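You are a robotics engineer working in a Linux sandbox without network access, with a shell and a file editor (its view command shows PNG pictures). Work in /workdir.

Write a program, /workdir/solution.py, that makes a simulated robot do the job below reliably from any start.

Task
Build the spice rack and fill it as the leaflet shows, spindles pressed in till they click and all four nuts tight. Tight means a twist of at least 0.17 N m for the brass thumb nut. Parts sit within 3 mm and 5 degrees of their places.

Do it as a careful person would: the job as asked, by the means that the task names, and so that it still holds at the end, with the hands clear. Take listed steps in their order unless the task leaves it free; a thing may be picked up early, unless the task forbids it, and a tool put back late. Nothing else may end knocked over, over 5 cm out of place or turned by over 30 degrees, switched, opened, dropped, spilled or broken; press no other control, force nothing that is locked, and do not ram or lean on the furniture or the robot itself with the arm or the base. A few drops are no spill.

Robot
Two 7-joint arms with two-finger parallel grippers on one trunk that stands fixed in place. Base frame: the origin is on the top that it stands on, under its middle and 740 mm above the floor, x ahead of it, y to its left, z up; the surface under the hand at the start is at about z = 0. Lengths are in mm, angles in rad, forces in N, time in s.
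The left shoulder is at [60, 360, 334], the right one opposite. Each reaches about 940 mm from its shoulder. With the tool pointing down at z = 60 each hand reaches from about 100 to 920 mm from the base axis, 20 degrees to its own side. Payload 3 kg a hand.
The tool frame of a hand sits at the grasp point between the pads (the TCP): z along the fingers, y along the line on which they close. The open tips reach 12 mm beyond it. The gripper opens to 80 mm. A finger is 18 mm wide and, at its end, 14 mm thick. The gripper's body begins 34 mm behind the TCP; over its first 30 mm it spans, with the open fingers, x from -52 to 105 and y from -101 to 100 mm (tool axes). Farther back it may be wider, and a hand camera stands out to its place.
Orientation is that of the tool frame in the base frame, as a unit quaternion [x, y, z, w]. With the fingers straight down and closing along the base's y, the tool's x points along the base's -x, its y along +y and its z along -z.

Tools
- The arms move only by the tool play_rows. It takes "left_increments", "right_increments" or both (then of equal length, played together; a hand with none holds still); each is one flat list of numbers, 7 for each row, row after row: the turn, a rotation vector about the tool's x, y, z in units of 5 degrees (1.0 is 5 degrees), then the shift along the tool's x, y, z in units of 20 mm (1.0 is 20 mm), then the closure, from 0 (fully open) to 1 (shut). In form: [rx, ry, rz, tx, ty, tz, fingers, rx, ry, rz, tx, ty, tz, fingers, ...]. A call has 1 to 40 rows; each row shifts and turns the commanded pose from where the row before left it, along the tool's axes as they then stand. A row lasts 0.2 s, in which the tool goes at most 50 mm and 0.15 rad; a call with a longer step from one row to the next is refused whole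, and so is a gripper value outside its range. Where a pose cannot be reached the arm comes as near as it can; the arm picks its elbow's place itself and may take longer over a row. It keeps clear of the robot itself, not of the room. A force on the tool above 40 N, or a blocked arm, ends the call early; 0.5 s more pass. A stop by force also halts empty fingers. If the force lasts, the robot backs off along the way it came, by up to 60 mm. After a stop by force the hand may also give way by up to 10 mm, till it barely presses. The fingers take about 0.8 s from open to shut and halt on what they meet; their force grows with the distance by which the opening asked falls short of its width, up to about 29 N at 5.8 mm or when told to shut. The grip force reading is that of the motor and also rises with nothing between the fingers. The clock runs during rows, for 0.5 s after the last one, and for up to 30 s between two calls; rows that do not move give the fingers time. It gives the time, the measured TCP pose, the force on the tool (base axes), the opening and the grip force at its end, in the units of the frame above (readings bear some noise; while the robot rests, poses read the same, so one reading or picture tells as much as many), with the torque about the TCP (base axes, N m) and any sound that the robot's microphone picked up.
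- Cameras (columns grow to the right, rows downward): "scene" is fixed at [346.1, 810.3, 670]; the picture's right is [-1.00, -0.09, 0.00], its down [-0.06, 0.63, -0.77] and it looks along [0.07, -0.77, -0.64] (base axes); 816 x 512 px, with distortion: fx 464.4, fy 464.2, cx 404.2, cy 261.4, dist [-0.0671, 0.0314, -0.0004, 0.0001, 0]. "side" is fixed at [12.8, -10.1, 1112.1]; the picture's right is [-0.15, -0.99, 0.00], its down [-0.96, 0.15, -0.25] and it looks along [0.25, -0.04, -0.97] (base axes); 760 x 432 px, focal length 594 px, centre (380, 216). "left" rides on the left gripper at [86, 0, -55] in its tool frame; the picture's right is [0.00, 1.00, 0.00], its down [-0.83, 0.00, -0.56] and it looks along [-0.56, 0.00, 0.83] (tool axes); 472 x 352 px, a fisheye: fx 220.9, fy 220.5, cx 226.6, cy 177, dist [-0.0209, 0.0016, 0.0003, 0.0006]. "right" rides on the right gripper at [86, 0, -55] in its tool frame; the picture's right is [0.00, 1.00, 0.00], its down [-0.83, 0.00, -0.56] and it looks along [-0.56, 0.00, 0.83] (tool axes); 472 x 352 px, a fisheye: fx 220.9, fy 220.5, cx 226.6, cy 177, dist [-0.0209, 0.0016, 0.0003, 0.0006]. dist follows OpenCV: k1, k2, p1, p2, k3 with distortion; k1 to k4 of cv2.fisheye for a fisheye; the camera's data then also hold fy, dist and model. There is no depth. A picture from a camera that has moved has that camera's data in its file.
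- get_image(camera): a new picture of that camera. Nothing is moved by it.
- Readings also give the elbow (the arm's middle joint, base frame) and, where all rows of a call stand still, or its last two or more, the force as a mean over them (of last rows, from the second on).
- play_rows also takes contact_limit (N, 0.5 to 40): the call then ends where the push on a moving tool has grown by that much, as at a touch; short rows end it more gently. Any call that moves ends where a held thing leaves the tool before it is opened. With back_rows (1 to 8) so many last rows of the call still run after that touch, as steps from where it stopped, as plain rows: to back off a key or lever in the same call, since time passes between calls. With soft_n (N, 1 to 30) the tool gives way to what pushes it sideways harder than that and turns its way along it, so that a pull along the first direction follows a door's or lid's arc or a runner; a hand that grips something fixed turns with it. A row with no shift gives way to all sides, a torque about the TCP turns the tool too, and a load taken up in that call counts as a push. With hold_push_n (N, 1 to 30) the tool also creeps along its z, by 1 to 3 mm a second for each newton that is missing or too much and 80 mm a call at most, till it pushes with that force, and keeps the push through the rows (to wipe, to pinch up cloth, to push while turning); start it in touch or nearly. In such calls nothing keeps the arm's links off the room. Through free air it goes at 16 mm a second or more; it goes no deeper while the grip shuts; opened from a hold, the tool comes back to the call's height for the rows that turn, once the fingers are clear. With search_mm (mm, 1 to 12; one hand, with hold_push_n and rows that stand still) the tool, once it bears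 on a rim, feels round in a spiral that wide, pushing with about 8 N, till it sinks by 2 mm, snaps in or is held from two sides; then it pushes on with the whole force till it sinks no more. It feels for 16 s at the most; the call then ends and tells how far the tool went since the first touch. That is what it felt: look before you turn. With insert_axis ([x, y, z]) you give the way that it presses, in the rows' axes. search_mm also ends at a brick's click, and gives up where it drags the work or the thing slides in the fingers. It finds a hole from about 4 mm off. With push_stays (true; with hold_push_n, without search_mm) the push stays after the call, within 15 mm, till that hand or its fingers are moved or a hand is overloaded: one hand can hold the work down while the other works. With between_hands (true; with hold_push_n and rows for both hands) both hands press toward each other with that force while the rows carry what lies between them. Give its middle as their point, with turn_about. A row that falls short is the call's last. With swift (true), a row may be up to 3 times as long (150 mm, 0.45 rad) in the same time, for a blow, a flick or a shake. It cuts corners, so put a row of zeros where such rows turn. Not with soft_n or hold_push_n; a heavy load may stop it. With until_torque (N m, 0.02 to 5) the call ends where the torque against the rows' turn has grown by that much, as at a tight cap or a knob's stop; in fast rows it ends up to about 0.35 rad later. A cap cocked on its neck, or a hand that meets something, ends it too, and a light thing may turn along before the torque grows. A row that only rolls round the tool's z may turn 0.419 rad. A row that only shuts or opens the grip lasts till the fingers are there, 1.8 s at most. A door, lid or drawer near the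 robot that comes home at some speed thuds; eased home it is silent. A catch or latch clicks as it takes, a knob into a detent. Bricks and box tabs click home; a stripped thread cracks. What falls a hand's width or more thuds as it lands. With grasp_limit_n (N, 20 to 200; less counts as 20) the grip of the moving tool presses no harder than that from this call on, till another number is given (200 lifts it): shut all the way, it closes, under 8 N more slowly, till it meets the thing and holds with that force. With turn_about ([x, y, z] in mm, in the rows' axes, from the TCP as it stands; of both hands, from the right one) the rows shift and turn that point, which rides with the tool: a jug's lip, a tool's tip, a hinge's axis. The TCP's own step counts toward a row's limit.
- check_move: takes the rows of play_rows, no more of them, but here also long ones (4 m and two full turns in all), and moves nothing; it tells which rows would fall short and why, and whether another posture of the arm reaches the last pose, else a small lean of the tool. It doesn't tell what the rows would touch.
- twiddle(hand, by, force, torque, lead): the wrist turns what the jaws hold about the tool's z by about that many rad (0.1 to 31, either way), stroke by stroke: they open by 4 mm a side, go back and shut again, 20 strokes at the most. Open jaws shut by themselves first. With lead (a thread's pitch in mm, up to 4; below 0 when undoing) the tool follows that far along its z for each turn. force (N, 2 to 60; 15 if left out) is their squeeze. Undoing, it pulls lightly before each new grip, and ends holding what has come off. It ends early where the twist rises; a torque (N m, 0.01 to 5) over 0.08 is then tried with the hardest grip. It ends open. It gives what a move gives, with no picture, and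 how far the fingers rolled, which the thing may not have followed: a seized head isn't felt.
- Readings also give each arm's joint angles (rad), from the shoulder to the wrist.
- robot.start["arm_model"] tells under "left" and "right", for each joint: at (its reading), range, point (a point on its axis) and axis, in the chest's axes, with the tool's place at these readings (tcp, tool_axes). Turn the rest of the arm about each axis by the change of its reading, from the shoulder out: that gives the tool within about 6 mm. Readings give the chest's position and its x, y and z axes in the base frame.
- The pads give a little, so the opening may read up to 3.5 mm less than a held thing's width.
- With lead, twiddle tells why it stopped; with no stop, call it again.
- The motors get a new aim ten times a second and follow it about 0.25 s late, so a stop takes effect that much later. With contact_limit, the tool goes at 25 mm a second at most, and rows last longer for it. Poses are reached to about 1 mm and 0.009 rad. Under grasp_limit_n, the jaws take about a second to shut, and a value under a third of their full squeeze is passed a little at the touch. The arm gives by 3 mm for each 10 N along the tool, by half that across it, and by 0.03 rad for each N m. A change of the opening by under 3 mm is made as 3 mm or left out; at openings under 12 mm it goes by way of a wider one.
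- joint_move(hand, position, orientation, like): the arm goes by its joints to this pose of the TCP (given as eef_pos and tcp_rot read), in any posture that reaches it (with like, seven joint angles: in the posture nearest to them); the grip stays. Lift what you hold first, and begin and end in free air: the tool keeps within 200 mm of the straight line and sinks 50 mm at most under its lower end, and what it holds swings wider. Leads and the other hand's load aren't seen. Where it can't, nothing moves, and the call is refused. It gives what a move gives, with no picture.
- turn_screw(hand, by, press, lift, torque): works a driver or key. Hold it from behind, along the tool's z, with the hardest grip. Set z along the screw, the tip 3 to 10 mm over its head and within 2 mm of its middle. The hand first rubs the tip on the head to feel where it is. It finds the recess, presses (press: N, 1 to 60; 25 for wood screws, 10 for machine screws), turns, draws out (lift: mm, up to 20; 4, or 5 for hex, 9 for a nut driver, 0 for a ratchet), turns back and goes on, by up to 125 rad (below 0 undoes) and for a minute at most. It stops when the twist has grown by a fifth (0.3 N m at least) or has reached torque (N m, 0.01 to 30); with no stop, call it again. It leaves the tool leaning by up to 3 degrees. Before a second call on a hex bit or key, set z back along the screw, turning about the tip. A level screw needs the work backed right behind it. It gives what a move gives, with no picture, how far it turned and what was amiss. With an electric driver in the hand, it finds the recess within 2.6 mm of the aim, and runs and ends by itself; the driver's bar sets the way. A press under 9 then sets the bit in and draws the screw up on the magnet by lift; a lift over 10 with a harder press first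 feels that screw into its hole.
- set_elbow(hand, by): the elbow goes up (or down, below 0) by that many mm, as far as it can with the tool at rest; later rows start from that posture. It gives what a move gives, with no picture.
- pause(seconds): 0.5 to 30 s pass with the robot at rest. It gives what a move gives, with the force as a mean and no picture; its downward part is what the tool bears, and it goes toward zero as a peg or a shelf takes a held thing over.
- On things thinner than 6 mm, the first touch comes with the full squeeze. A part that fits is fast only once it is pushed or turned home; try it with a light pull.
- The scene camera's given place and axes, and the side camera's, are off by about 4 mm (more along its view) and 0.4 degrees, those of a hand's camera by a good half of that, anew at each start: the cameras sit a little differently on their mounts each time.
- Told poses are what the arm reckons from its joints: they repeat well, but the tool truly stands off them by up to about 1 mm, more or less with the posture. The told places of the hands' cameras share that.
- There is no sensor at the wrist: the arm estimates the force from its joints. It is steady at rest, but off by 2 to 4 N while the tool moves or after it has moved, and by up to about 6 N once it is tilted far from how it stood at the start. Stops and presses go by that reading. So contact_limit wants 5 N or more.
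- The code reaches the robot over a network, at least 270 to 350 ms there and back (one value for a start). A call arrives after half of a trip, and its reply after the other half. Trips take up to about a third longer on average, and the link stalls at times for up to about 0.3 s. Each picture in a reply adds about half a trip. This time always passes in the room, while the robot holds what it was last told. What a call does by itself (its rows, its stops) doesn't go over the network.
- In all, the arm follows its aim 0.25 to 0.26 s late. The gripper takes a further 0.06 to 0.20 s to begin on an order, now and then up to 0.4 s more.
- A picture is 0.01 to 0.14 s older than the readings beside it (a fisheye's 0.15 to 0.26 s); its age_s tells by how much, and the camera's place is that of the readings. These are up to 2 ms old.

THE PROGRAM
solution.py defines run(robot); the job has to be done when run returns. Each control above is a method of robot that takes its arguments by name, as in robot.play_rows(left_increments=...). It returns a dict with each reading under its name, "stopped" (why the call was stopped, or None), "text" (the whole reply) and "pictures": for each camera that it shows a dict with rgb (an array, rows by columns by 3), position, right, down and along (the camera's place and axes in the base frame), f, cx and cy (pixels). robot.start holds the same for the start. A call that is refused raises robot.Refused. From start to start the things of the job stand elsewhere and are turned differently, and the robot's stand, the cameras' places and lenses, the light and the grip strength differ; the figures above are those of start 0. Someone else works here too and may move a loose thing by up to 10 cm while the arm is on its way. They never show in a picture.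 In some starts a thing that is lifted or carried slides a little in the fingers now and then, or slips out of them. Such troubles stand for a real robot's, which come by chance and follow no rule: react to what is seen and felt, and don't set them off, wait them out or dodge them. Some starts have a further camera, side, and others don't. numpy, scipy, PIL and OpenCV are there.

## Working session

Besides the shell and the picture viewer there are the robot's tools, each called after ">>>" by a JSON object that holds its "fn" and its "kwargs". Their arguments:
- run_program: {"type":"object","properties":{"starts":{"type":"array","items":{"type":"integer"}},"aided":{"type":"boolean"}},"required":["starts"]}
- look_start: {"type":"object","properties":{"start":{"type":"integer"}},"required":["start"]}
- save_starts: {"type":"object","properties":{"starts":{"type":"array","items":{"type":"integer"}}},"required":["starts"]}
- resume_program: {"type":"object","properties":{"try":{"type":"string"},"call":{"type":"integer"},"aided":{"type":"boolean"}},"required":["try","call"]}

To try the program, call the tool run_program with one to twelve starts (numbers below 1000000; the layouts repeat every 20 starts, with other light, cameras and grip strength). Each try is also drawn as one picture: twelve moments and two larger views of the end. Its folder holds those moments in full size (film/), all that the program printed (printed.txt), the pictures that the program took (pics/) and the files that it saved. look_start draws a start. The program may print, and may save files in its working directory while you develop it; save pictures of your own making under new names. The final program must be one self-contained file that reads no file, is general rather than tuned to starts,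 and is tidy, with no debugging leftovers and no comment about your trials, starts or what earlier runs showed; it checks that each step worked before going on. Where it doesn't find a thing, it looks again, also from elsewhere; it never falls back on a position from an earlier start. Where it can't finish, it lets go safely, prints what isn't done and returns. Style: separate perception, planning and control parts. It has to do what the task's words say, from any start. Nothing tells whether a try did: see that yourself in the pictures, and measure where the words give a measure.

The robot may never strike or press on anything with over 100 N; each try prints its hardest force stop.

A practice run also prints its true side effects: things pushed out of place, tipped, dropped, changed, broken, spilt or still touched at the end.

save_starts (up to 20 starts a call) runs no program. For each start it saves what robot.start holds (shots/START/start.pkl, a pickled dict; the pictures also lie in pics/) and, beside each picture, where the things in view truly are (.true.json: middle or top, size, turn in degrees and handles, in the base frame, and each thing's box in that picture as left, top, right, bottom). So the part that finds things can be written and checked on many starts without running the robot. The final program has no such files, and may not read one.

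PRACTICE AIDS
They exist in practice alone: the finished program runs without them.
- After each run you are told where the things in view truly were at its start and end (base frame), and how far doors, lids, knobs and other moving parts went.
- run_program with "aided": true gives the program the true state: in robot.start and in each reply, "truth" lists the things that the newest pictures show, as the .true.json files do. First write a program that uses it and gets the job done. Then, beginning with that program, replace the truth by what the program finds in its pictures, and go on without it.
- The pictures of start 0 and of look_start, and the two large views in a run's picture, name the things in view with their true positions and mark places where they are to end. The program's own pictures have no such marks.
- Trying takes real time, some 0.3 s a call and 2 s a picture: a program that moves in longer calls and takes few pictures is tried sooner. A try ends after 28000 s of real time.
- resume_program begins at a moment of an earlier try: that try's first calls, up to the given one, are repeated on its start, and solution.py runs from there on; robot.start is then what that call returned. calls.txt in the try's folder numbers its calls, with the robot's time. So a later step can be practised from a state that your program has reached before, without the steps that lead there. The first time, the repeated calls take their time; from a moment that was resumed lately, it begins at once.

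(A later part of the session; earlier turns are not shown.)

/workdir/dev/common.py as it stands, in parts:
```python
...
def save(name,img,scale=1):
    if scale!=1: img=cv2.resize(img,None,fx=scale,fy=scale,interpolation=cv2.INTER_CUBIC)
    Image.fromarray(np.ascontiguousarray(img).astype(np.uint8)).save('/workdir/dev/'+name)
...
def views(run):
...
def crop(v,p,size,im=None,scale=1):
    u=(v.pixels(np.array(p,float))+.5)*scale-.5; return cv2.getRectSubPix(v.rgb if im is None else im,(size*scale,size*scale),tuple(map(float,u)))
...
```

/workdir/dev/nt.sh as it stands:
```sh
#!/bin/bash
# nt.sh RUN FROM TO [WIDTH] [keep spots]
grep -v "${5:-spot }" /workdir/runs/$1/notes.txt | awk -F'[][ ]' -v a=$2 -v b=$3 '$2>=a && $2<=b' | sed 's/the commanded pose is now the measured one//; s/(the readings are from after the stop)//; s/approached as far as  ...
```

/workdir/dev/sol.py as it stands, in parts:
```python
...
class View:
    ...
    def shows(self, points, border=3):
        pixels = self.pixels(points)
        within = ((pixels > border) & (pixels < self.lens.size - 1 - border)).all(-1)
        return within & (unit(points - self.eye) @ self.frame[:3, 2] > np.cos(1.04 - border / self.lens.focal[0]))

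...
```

View /workdir/dev/o.png

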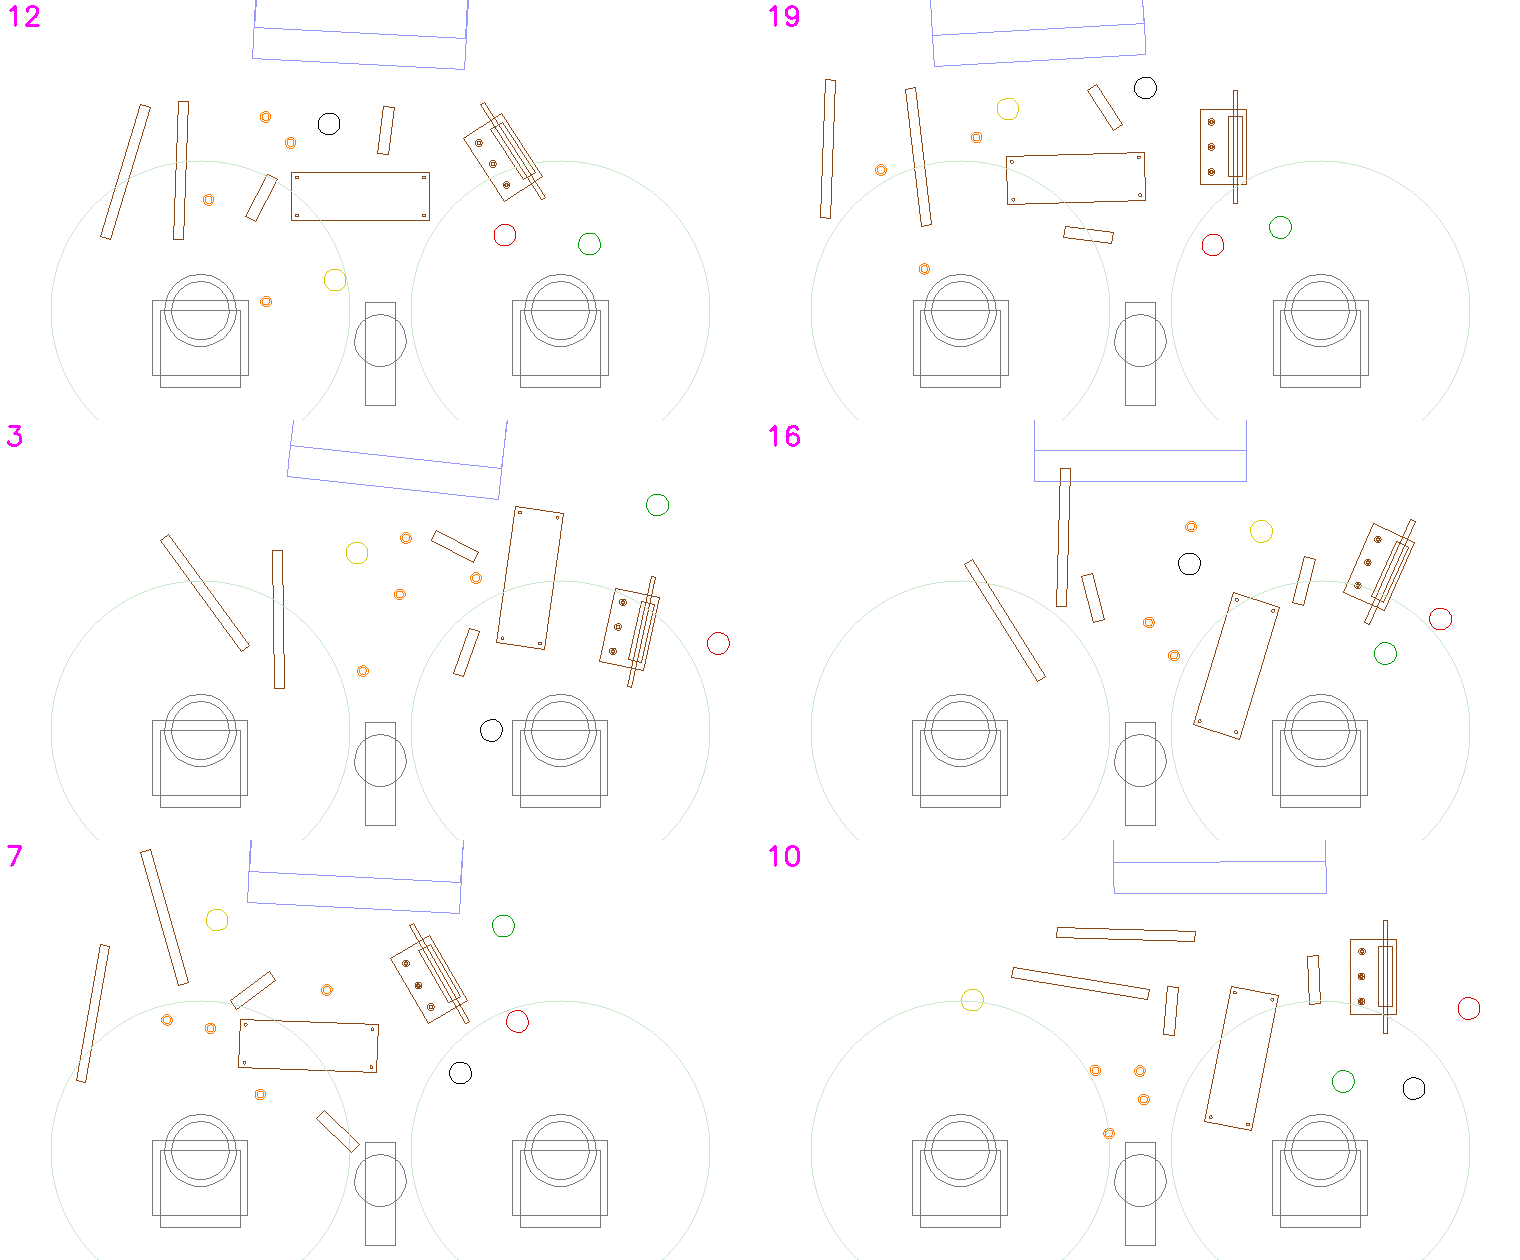

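```bash
cd /workdir/dev; cat > fallen.py <<'EOF'
from common import *
from sol import *
ims=[]
for run,lo,hi,name in (('025_start16',574,600,'pepper'),('025_start45',375,400,'paprika'),('025_start14',159,186,'spindle'),('025_start43',500,560,'nut')):
    V,A,st=views(run); c=[]
    for v in V:
        if lo<=v.call<=hi:
            for t in v.truth or []:
                if name in t['name'] and t['tilt']>60 and v.shows(np.array(t['centre'],float),25): c.append((np.linalg.norm(v.eye-t['centre']),v,t))
    c.sort(key=lambda x:x[0]); print(run,[int(x[0]) for x in c],c[0][2])
    for d,v,t in c[:3]: ims.append(crop(v,t['centre'],72,cv2.resize(v.rgb,None,fx=4,fy=4,interpolation=cv2.INTER_CUBIC),4))
save('o.png',np.vstack([np.hstack(ims[:6]),np.hstack(ims[6:12])]))
EOF
python3 fallen.py
```

```text
025_start16 [399, 404, 473, 479, 562, 582] {'name': 'pepper jar', 'centre': [155.0, -17.0, 22.0], 'size': [44.0, 44.0, 92.0], 'yaw': 156.0, 'tilt': 90, 'foot_top_z': [-9.0, 53.0]}
025_start45 [407, 433, 510, 525, 528, 644] {'name': 'paprika jar', 'centre': [447.0, 254.0, 22.0], 'size': [44.0, 44.0, 92.0], 'yaw': -39.0, 'tilt': 90, 'foot_top_z': [-7.0, 51.0]}
025_start14 [413, 422, 476, 490, 556, 599] {'name': 'gallery spindle', 'centre': [168.0, 39.0, 7.0], 'size': [14.0, 14.0, 68.0], 'yaw': -46.0, 'tilt': 90, 'foot_top_z': [-3.0, 16.0]}
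025_start43 [102, 102, 181, 186, 187, 243, 412, 426, 495, 515, 564, 627] {'name': 'brass thumb nut', 'centre': [271.0, -110.0, 124.0], 'size': [22.0, 22.0, 17.0], 'yaw': -87.0, 'tilt': 90, 'foot_top_z': [110.0, 139.0]}
```

View /workdir/dev/o.png

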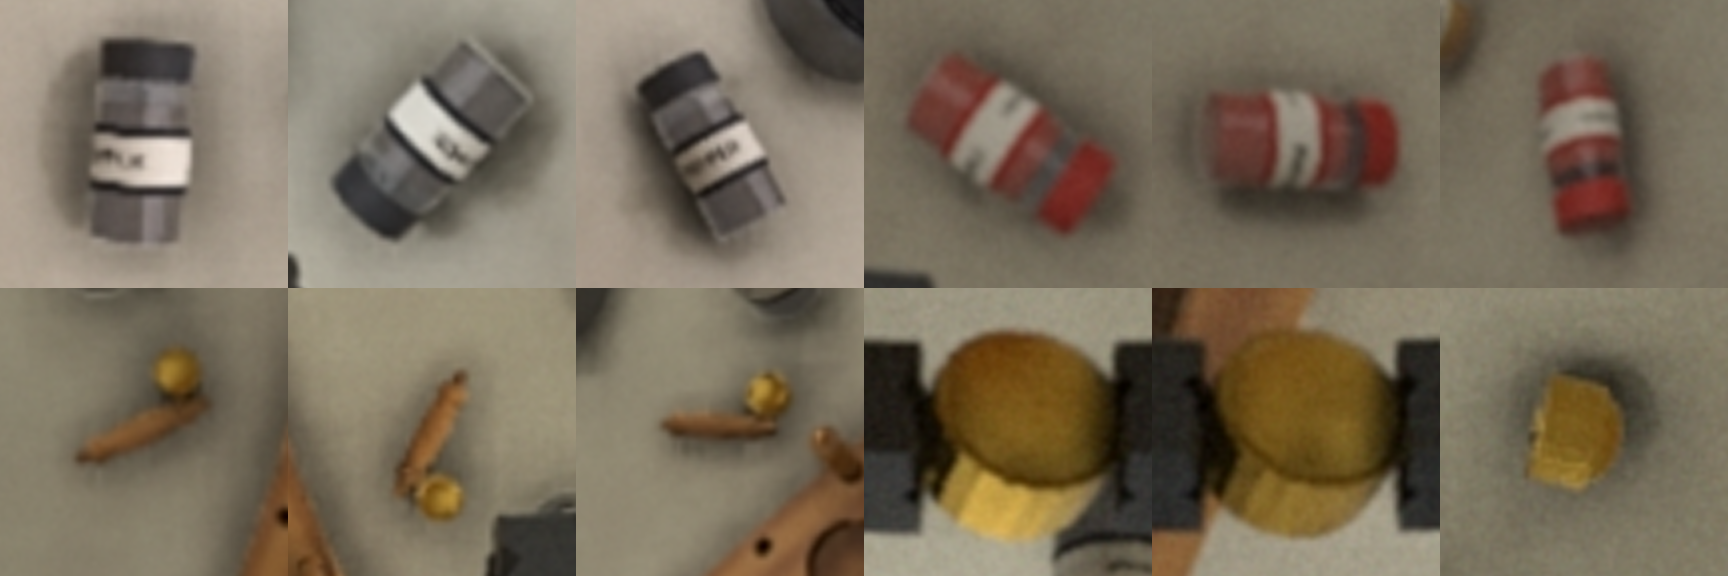

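```bash
cd /workdir; f() { echo "== $1"; dev/nt.sh 025_start$1 $2 $3 135 | grep -v "TRUE shelf \[ *-\?[01]\.. *-\?[01]\.." | sed 's/play_rows: //; s/the \(left\|right\) tool went since the first touch/went/; s/| stopped in row.*: / /'; }; f 15 205 224; f 18 240 263;  f 18 336 349; f 40 120 156; f 43 335 353
```

```text
== 15
[208 440s] load z -0.3 pitch -3.5 0.83>1.00 n44
[211 446s] down [-0. 0.7 7.9]
[212 463s] went: [-0.6, 0.9, -0.1]
[213 464s] felt [-1.6 0.7 7.9]
[218 473s] load z -0.5 pitch 4.4 0.44>1.00 n85
[221 482s] down [ 0.4 -0.4 -0.3]
[223 486s] SETBACK the grooved rail did not go in
[223 486s] grooved rail by right cost 0.5 tilt 0.0 x 0
== 18
[244 517s] TRUE held end board [ 0.1 -0.6 -0.2] tilt 0 yaw -0.0
[244 517s] load z -1.5 pitch -0.7 0.80>0.83 n245
[244 517s] TRUE shelf [1.6 9.9 0.5] tilt 0 yaw -0.5
[247 523s] down [-0.1 0.3 71. ]
[248 533s] went: [-0.6, -4.1, -11.1]  it sank and bears a
[249 534s] felt [-0.2 4.2 59.2]
[250 552s] went: [-0.6, -2.0, -17.4]  it sank and bears a
[250 552s] felt [ -1. 5.1 -18. ]
[257 564s] TRUE held end board [ 0.2 -0.3 -1. ] tilt 1 yaw -0.1
[257 564s] load z -1.5 pitch -1.5 0.84>0.93 n270
[260 572s] down [-0.2 0. 0.1]
[262 576s] SETBACK the end board did not go in
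[262 576s] end board by left cost 1.7 tilt 0.1 x 16
== 18
[336 719s] nut by right cost 1.1 tilt 0.0 x 0
[348 743s] grip 0.0
[348 743s] SETBACK the jaws did not close on the nut
== 40
[125 284s] grip 12.5 miss [-0.6 -0.3 -0.3]
[132 295s] TRUE held spindle [-0.9 0.2 1.2] tilt 0
[132 295s] load z 3.8 pitch -5.2 0.36>0.90 n118
[132 295s] LOAD MOVED
[135 304s] down [-0.8 -0.3 6.8]
[136 306s] pushed 6.4
[137 309s] pushed 6.5
[138 311s] SETBACK the spindle did not go in
[144 321s] TRUE held spindle [-0.5 0.8 -3.1] tilt 2
[144 321s] load z -2.2 pitch -0.7 0.30>0.91 n64
[147 330s] down [ 0.4 -0.3 -1.5]
[148 332s] heard: snap
[148 332s] pushed -2.8
[150 336s] spindle by left cost 1.0 tilt 0.1 x 0
[153 340s] REFUSED joint_move it found no way there; nothing moved
== 43
[335 676s] TRUE held grooved rail [-0.5 0.4 2.1] tilt 0 yaw -0.5
[335 676s] load z 1.3 pitch 0.5 0.94>0.94 n48
[338 683s] down [ 0.6 -0. 3. ]
[339 686s] went: [0.0, 0.7, -0.1]  the force on the too
[340 687s] felt [ 1.4 -0.5 2.7]
[347 697s] TRUE held grooved rail [ 0.2 -0.1 2.5] tilt 0 yaw -0.2
[347 697s] load z 2.4 pitch -0.1 0.63>1.00 n96
[350 705s] down [0.4 0.1 2.7]
[352 708s] SETBACK the grooved rail did not go in
[352 708s] grooved rail by left cost 0.2 tilt 0.0 x 0
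```

```bash
cd /workdir; f() { echo "== $1"; dev/nt.sh 025_start$1 $2 $3 135 | grep -v "TRUE shelf \[ *-\?[01]\.. *-\?[01]\.." | sed 's/play_rows: //; s/the \(left\|right\) tool went since the first touch/went/; s/| stopped in row.*: / /'; }; f 19 198 215; f 19 465 492; f 43 786 800; grep -h "TRUE held" runs/025*/notes.txt | grep -v "tilt [012]\b" | cut -c1-80; grep "TRUE shelf" runs/025*/notes.txt | grep -v "TRUE shelf \[ *-\?[0-3]\..\? *-\?[0-3]\." | cut -c6-100
```

```text
== 19
[206 430s] TRUE grooved rail [0.3 0.4 0. ] tilt 0 yaw 0.5
[208 437s] SETBACK the fingers met something above the grooved rail
[209 439s] grooved rail by left cost 0.7 tilt 0.0 x 0
[214 447s] TRUE grooved rail [-0. 0.5 0. ] tilt 0 yaw -0.1
[214 447s] SETBACK the way down is not as planned
[214 447s] grooved rail by left cost 0.6 tilt 0.0 x 0
== 19
[466 1486s] twiddle: rolled: 5.655 | strokes: 5 | stopped: torque
[466 1486s] nut 37.7 [-1.7 0.9 -3.4]
[467 1498s] twiddle: rolled: 0.035 | strokes: 2 | stopped: torque
[468 1500s] nut by left cost 19.7 tilt 1.0 x 8 to [160. 40.]
[473 1514s] TRUE nut [0.1 0.1 0.5] tilt 0
[476 1519s] grip 19.4 miss [-0.3 0.1 -0.4]
[478 1522s] SETBACK the left arm finds no way
[479 1536s] SETBACK the left arm finds no way
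[483 1554s] REFUSED joint_move it found no way there; nothing moved
[484 1561s] left hand out of reach, : row 27 (row 27: the arm would meet the robot's body; short by 7.0 mm and 0.017 rad)
[485 1563s] SETBACK the left hand did not get there: out of reach
[485 1563s] SETBACK the left arm finds no way
[489 1580s] TRUE held nut [ 2.8 -0.8 -0.9] tilt 0
[489 1580s] load z -10.8 pitch 0.0 0.00>0.55 n20
[492 1586s] the left forearm leant on something, up to 46 N | hardest press of base, trunk or arm so far: 44 N | stopped in 
[492 1586s] down [-0.1 1.1 17.1]
== 43
[786 2218s] black jar by left cost 3.4 tilt 0.5 x 0
[795 2250s] REFUSED joint_move it found no way there; nothing moved
[797 2256s] TRUE black jar [-0.1 1.6 0. ] tilt 0
[799 2262s] stopped in row 10 (left hand): the arm was blocked (arm near the robot's body); 
[799 2262s] SETBACK the fingers met something above the black jar
[799 2262s] black jar by left cost 3.9 tilt 0.5 x 0
[215 441s]   TRUE held end board [1.3 0.4 2.5] tilt 4 yaw -0.0
[254 539s]   TRUE held grooved rail [-0.2  0.3  0.3] tilt 11 yaw -1.7
[404 1285s]   TRUE held nut [ 0.3  0.1 -1.6] tilt 4
[393 791s]   TRUE held bored rail [-0.6  0.6  6.9] tilt 5 yaw -0.3
[560 1590s]   TRUE held nut [ 1.3 -0.  -0.9] tilt 90
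[572 1630s]   TRUE held nut [ 1.3 -0.4 -2.5] tilt 90
[593 1672s]   TRUE held nut [ 1.4  0.2 -1.3] tilt 90
[607 1726s]   TRUE held nut [ 0.8 -0.7 -0.4] tilt 90
025_start18/notes.txt:[244 517s]   TRUE shelf [1.6 9.9 0.5] tilt 0 yaw -0.5
025_start42/notes.txt:[223 471s]   TRUE shelf [-15.1  -9.6   0.5] tilt 0 yaw 0.3
025_start42/notes.txt:[232 490s]   TRUE shelf [-15.   -9.2   0.5] tilt 0 yaw 0.3
025_start43/notes.txt:[240 505s]   TRUE shelf [-6.9 55.6  0.5] tilt 0 yaw -0.5
```

```bash
cd /workdir && ls && wc -l src/*.py && ls dev
```

```text
__pycache__
bak
dev
pics
runs
shots
solution.py
src
start0
   138 src/a_geometry.py
    65 src/b_parts.py
   167 src/c0_cameras.py
   147 src/c1_fit.py
   290 src/c2_search.py
   160 src/d_kinematics.py
   181 src/e_planning.py
   403 src/f_grasps.py
   145 src/g_control.py
   432 src/h_job.py
  2128 total
__pycache__
a.png
a.txt
a1.py
a2.py
b.png
b.txt
build.sh
c.png
cal.py
cal2.py
cal3.py
cal4.py
calls.py
cfg.py
common.py
d1.py
dbg.py
devlog.py
drops.py
fallen.py
feas.py
gaps.py
hard.py
inhand.py
lay.py
lay2.py
leaflets.json
lf.py
lib0.py
m0.png
m1.png
mock.py
moved.py
nt.sh
nuts.json
o.png
plot.py
q1.py
q2.py
q3.py
q4.py
q5.py
q6.py
q7.py
q8.py
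q9.py
rm.py
s1.py
s2.py
s3.py
show.py
slips.py
smoke.py
sol.py
stat.py
t_guard.py
t_guard2.py
t_guard3.py
t_mech.py
t_nut.py
t_survey.py
tw.py
tw2.py
tw3.py
```

```bash
cd /workdir && cat src/a_geometry.py src/b_parts.py src/c0_cameras.py
```

```text
"""Builds the spice rack of the leaflet and fills it.

The file has five parts: geometry and the shapes of the parts, perception, planning, control, and the
job itself. Lengths are in mm, angles in rad, poses are 4 x 4 matrices in the robot's base frame.
"""
import itertools
from contextlib import contextmanager, suppress

import cv2
import numpy as np
from scipy.sparse.csgraph import dijkstra
from scipy.spatial.transform import Rotation

LEVEL = 1


def note(text, level=1):
    if level <= LEVEL:
        print(text)


# ======================================================================================================
# Geometry
# ======================================================================================================

def pose(position=(0, 0, 0), rotation=None):
    result = np.eye(4)
    result[:3, 3] = position
    if rotation is not None:
        result[:3, :3] = rotation
    return result


def shift(x=0.0, y=0.0, z=0.0):
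    return pose((x, y, z))


def turn(x=0.0, y=0.0, z=0.0):
    return pose(rotation=Rotation.from_rotvec((x, y, z)).as_matrix())


def on_table(x, y, yaw=0.0, z=0.0):
    return shift(x, y, z) @ turn(z=yaw)


def inverse(frame):
    return pose(-frame[:3, :3].T @ frame[:3, 3], frame[:3, :3].T)


def carry(frame, points):
    """Points of a frame, given in its parent frame."""
    return np.asarray(points, float) @ frame[:3, :3].T + frame[:3, 3]


def yaw_of(frame):
    return np.arctan2(frame[1, 0], frame[0, 0])


def tilt_of(frame):
    return np.arccos(np.clip(frame[2, 2], -1, 1))


def rotation_vector(matrix):
    return Rotation.from_matrix(matrix).as_rotvec()


def apart(first, second):
    """Distance and angle between two poses."""
    step = inverse(first) @ second
    return np.linalg.norm(step[:3, 3]), np.linalg.norm(rotation_vector(step[:3, :3]))


def unit(vectors):
    return vectors / (np.linalg.norm(vectors, axis=-1, keepdims=True) + 1e-12)


class Solid:
    """A box, or a cylinder about its z, with the pose of its middle and its half sizes."""

    def __init__(self, frame, half, is_round=False, colour=None):
        self.frame, self.half, self.is_round, self.colour = frame, np.asarray(half, float), is_round, colour

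    def moved(self, frame):
        return Solid(frame @ self.frame, self.half, self.is_round, self.colour)

    def grown(self, margin):
        return Solid(self.frame, self.half + margin, self.is_round, self.colour)

    @property
    def extent(self):
        """Half sizes along the axes of the parent frame."""
        return np.abs(self.frame[:3, :3]) @ self.half

    def local(self, points):
        return (points - self.frame[:3, 3]) @ self.frame[:3, :3]

    def distance(self, points):
        """Signed distance of points from the surface."""
        p = np.abs(self.local(points))
        if self.is_round:
            a, b = np.hypot(p[..., 0], p[..., 1]) - self.half[0], p[..., 2] - self.half[2]
            return np.hypot(np.maximum(a, 0), np.maximum(b, 0)) + np.minimum(np.maximum(a, b), 0)
        p -= self.half
        deepest = np.maximum(np.maximum(p[..., 0], p[..., 1]), p[..., 2])
        np.maximum(p, 0, out=p)
        return np.sqrt(np.einsum('...i,...i', p, p)) + np.minimum(deepest, 0)

    def hit(self, eye, rays):
        """How far each ray from the eye goes till it meets the solid; infinite if it misses."""
        o, d = self.local(eye), rays @ self.frame[:3, :3]
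        d = np.where(np.abs(d) < 1e-9, 1e-9, d)
        low, high = (-self.half - o) / d, (self.half - o) / d
        enter, leave = np.minimum(low, high).max(-1), np.maximum(low, high).min(-1)
        if self.is_round:
            a, b = (d[..., :2] ** 2).sum(-1), d[..., :2] @ o[:2]
            square = b * b - a * (o[:2] @ o[:2] - self.half[0] ** 2)
            root = np.sqrt(np.maximum(square, 0))
            enter = np.where(square > 0, np.maximum(enter, (-b - root) / a), np.inf)
            leave = np.minimum(leave, (-b + root) / a)
        return np.where((enter < leave) & (enter > 0), enter, np.inf)

    def spheres(self, largest=12.0):
        """Spheres (x, y, z, radius) that fill the solid."""
        radius = self.half[0] if self.is_round else min(self.half.min(), largest)
        reach = np.maximum(self.half - radius, 0)
        grid = [np.linspace(-r, r, int(np.ceil(r / max(radius, 7.0) * 1.2)) + 1) for r in reach]
        centres = carry(self.frame, np.stack(np.meshgrid(*grid), -1).reshape(-1, 3))
        return np.column_stack([centres, np.full(len(centres), radius + 1.5)])


def box(x, y, z, colour=None):
    """A box from three ranges; a single number stands for a size about zero."""
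    spans = np.array([(-s / 2, s / 2) if np.isscalar(s) else s for s in (x, y, z)], float)
    return Solid(pose(spans.mean(1)), (spans[:, 1] - spans[:, 0]) / 2, False, colour)


def cylinder(radius, z, colour=None, x=0.0, y=0.0):
    return Solid(shift(x, y, (z[0] + z[1]) / 2), (radius, radius, (z[1] - z[0]) / 2), True, colour)


# ======================================================================================================
# The parts: each frame has its origin under the part's middle, x along the part and z up
# ======================================================================================================

COLOURS = ('red', 'yellow', 'green', 'black')
SHELF_TOP = 18.0
STUD_X, STUD_Y, STUD_TOP = 127.0, 38.0, 89.0
SPINDLE_X = (-56.0, 0.0, 56.0)
POCKET_X = (-84.0, -28.0, 28.0, 84.0)
SHEET = shift(z=6) @ turn(x=np.radians(60))
DIAGRAM_DISCS = carry(SHEET, [(u, 44, 0) for u in (44.6, 81.8, 119.0, 156.2)])


def jar_shape(colour):
    return [cylinder(22, (76, 92), colour), cylinder(22, (0, 76))]


SHAPES = {
    'shelf': [box(276, 96, (0, SHELF_TOP), 'warm')]
    + [cylinder(2.6, (SHELF_TOP, STUD_TOP), None, x, y) for x in (-STUD_X, STUD_X) for y in (-STUD_Y, STUD_Y)],
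    'holder': [box(150, (-21, 69), (0, 16), 'warm'), box(120, 27, (16, 38))],
    'leaflet': [box((9, 193), (12, 77), (0, 0.2), 'warm').moved(SHEET)],
    'back board': [box(226, 9, (0, 60), 'warm')],
    'spindle': [cylinder(6.5, (10, 60), 'warm'), cylinder(3.4, (0, 10), 'warm'), cylinder(2.6, (60, 68), 'warm')],
    'end board': [box(96, 22, (0, 50), 'warm')],
    'grooved rail': [box(276, 20, (0, 10), 'warm')],
    'bored rail': [box(276, 20, (0, 10), 'warm')],
    'nut': [cylinder(10.5, (0, 14), 'warm'), cylinder(7, (14, 17), 'warm')],
    **{f'{colour} jar': jar_shape(colour) for colour in COLOURS},
}
EASEL = [box(424, (-3, 299), (-30, 1)).moved(SHEET), box(424, (60, 215), (0, 100))]


class Thing:
    """A part, the holder or the leaflet, and its place: on the table, or in the frame of what supports it."""

    def __init__(self, kind, place=None, support=None):
        self.kind, self.place, self.support = kind, place, support
        self.missing, self.fallen, self.fitted, self.seat = place is None, False, False, None

    @property
    def frame(self):
        return self.place if self.support is None else self.support.frame @ self.place

    @property
    def root(self):
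        return self.support or self

    @property
    def shape(self):
        return SHAPES[self.kind]

    def solids(self):
        return [solid.moved(self.frame) for solid in (EASEL if self.kind == 'leaflet' else self.shape)]


def hand_solids(opening):
    """The parts of the hand that its own camera sees, in the tool frame."""
    solids = [box(40, 202, (-70, -34))]
    for side in (-1, 1):
        for inner, outer, z, width in ((-1.5, 14, (-14, 12), 19), (6, 21, (-26, -12), 21), (3, 27, (-36, -22), 22)):
            solids.append(box(width, sorted((side * (opening / 2 + inner), side * (opening / 2 + outer))), z))
    return solids


# ======================================================================================================
# Perception: cameras
# ======================================================================================================

FAR = 5000.0


def camera_pose(picture):
    axes = np.column_stack([picture['right'], picture['down'], picture['along']])
    return pose(picture['position'], Rotation.from_matrix(axes).as_matrix())


class Lens:
    """A hand camera: its optics, its told seat on the tool, and the error found in that seat."""

    def __init__(self, picture, tool):
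        self.focal = np.array([picture['f'], picture.get('fy', picture['f'])], float)
        self.centre = np.array([picture['cx'], picture['cy']], float)
        self.bend = np.array(picture.get('dist', np.zeros(4)), float)[:4]
        self.seats = [inverse(tool) @ camera_pose(picture)]
        self.error = np.eye(4)
        height, width = picture['rgb'].shape[:2]
        self.size = np.array([width, height])
        grid = np.stack(np.meshgrid(np.arange(0, width, 2), np.arange(0, height, 2)), -1) + 0.5
        self.grid_rays = self.rays(grid)
        self.lit = self.grid_rays[..., 2] > np.cos(1.03)

    @property
    def seat(self):
        mean = np.mean(self.seats, 0)
        return pose(mean[:3, 3], Rotation.from_matrix(mean[:3, :3]).as_matrix())

    def spread(self, angle):
        square = angle * angle
        k = self.bend
        return 1 + square * (k[0] + square * (k[1] + square * (k[2] + square * k[3])))

    def pixels(self, points):
        radius = np.hypot(points[..., 0], points[..., 1]) + 1e-9
        angle = np.minimum(np.arctan2(radius, points[..., 2]), 1.6)
        return self.centre + self.focal * points[..., :2] * (angle * self.spread(angle) / radius)[..., None]

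    def rays(self, pixels):
        flat = (pixels - self.centre) / self.focal
        angle = radius = np.linalg.norm(flat, axis=-1, keepdims=True)
        for _ in range(4):
            angle = radius / self.spread(angle)
        return np.concatenate([unit(flat) * np.sin(angle), np.cos(angle)], -1)


def ramp(values, low, high):
    return np.clip((values - low) / (high - low), 0, 1)


def sample(image, pixels):
    flat = pixels.reshape(-1, pixels.shape[-2], 2).astype(np.float32)
    return cv2.remap(image, flat, None, cv2.INTER_LINEAR).reshape(pixels.shape[:-1])


def nearest_hit(eye, rays, solids):
    """How far each ray goes till it meets one of the solids."""
    depth = np.full(rays.shape[:-1], np.inf)
    for solid in solids:
        towards = solid.frame[:3, 3] - eye
        distance, radius = np.linalg.norm(towards), np.linalg.norm(solid.half)
        near = rays @ towards > (np.sqrt(distance ** 2 - radius ** 2) if distance > radius else -np.inf)
        if near.any():
            depth[near] = np.minimum(depth[near], solid.hit(eye, rays[near]))
    return depth


class View:
    """One picture of a hand camera, with colours taken relative to the table's.

    `limbs` are the spheres (x, y, z, radius) that the arms filled when it was taken, and `load` is the
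    shape of what the hand held, in the tool frame.
    """

    def __init__(self, picture, lens, tool, opening, limbs, load=()):
        self.lens, self.opening, self.limbs, self.load = lens, opening, limbs, load
        self.told = camera_pose(picture)
        lens.seats.append(inverse(tool) @ self.told)
        self.tool = self.told @ inverse(lens.seat)
        self.rgb = picture['rgb']
        self.table_colour = self._table_colour()

    @property
    def frame(self):
        return self.told @ self.lens.error

    @property
    def eye(self):
        return self.frame[:3, 3]

    def hand(self, margin=2.0, loaded=True):
        solids = hand_solids(self.opening) + list(self.load if loaded else ())
        return [solid.grown(margin).moved(self.tool) for solid in solids]

    def pixels(self, points, frame=None):
        frame = self.frame if frame is None else frame
        return self.lens.pixels((points - frame[:3, 3]) @ frame[:3, :3])

    def shows(self, points, border=3):
        pixels = self.pixels(points)
        within = ((pixels > border) & (pixels < self.lens.size - 1 - border)).all(-1)
        return within & (unit(points - self.eye) @ self.frame[:3, 2] > np.cos(1.04 - border / self.lens.focal[0]))

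    def sees(self, points, solids):
        """Which points are in the picture with none of the solids, and no part of the hand, before them."""
        ranges = np.linalg.norm(points - self.eye, axis=-1)
        return self.shows(points) & (nearest_hit(self.eye, unit(points - self.eye), solids + self.hand()) > ranges - 2)

    def depth(self, solids, spheres=()):
        """Distance to the solids and spheres for every second pixel."""
        depth = nearest_hit(self.eye, self.lens.grid_rays @ self.frame[:3, :3].T, solids)
        for sphere in spheres:
            towards = (sphere[:3] - self.eye) @ self.frame[:3, :3]
            edge = np.sqrt(max(towards @ towards - sphere[3] ** 2, 1.0))
            depth[(self.lens.grid_rays @ towards > edge) & (depth > edge)] = edge
        return depth

    def sight(self, solids, spheres=()):
        """How far each pixel sees before it comes near the solids or spheres."""
        depth = np.where(self.lens.lit, np.minimum(self.depth(solids, spheres), FAR), 0).astype(np.float32)
        depth = cv2.erode(depth, np.ones((3, 3), np.uint8), borderValue=0)
        return cv2.resize(depth, tuple(self.lens.size.tolist()), interpolation=cv2.INTER_NEAREST)

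    def _table_colour(self):
        rays = self.lens.grid_rays @ self.frame[:3, :3].T
        ground = self.eye + rays * (self.eye[2] / np.maximum(-rays[..., 2:], 0.05))
        colours = cv2.resize(self.rgb, rays.shape[1::-1], interpolation=cv2.INTER_AREA).astype(float) + 1
        plain = (self.lens.lit & np.isinf(self.depth(self.hand(4.0))) & (colours.min(-1) > 45)
                 & (colours.max(-1) < 1.7 * colours.min(-1)))
        on_top = plain & (ground[..., 0] > -50) & (ground[..., 0] < 650) & (np.abs(ground[..., 1]) < 520)
        chosen = colours[on_top if on_top.sum() > 1500 else plain if plain.any() else self.lens.lit]
        return np.median(chosen / chosen[:, 1:2], 0) * np.percentile(chosen[:, 1], 60)

    def relative(self, blur=0.6):
        return cv2.GaussianBlur((self.rgb / self.table_colour).astype(np.float32), (0, 0), blur) + 0.03

    def contrast(self, colour):
        """A picture that is about 0 on the table and about 1 on things of the colour."""
        red, green, blue = cv2.split(self.relative())
        if colour == 'green':
            return (green - red) / (green + red) / 0.38
        if colour == 'black':
            return (0.95 - np.maximum(red, green)) / 0.62
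        return (red - blue) / (0.45 if colour == 'warm' else 0.7)

    def likeness(self, colour):
        """How surely each pixel is of the colour, from 0 to 1; 'warm' is wood, brass, red or yellow."""
        red, green, blue = cv2.split(self.relative())
        warmth, redness = np.log(red / blue), np.log(red / green)
        dark = ramp(0.56 - np.maximum(red, green) + np.clip(-warmth, 0, 0.2), 0, 0.14)
        if colour == 'table':
            return ramp(0.3 - np.abs(warmth), 0, 0.14) * ramp(0.16 - np.abs(redness), 0, 0.08) * (1 - dark)
        if colour == 'warm':
            return cv2.morphologyEx(ramp(warmth, 0.25, 0.55) * ramp(redness, 0.0, 0.08), cv2.MORPH_CLOSE, np.ones((3, 3)))
        if colour == 'red':
            return ramp(redness, 0.35, 0.6) * ramp(redness - 0.65 * warmth, 0, 0.15)
        if colour == 'yellow':
            return ramp(warmth, 0.5, 0.85) * ramp(0.3 * warmth - redness, 0, 0.08) * ramp(redness, -0.1, 0)
        if colour == 'green':
            return ramp(-redness, 0.2, 0.38) * ramp(-warmth, -0.2, 0)
        return dark * ramp(0.15 - warmth, 0, 0.15) * ramp(redness, -0.35, -0.2)
```

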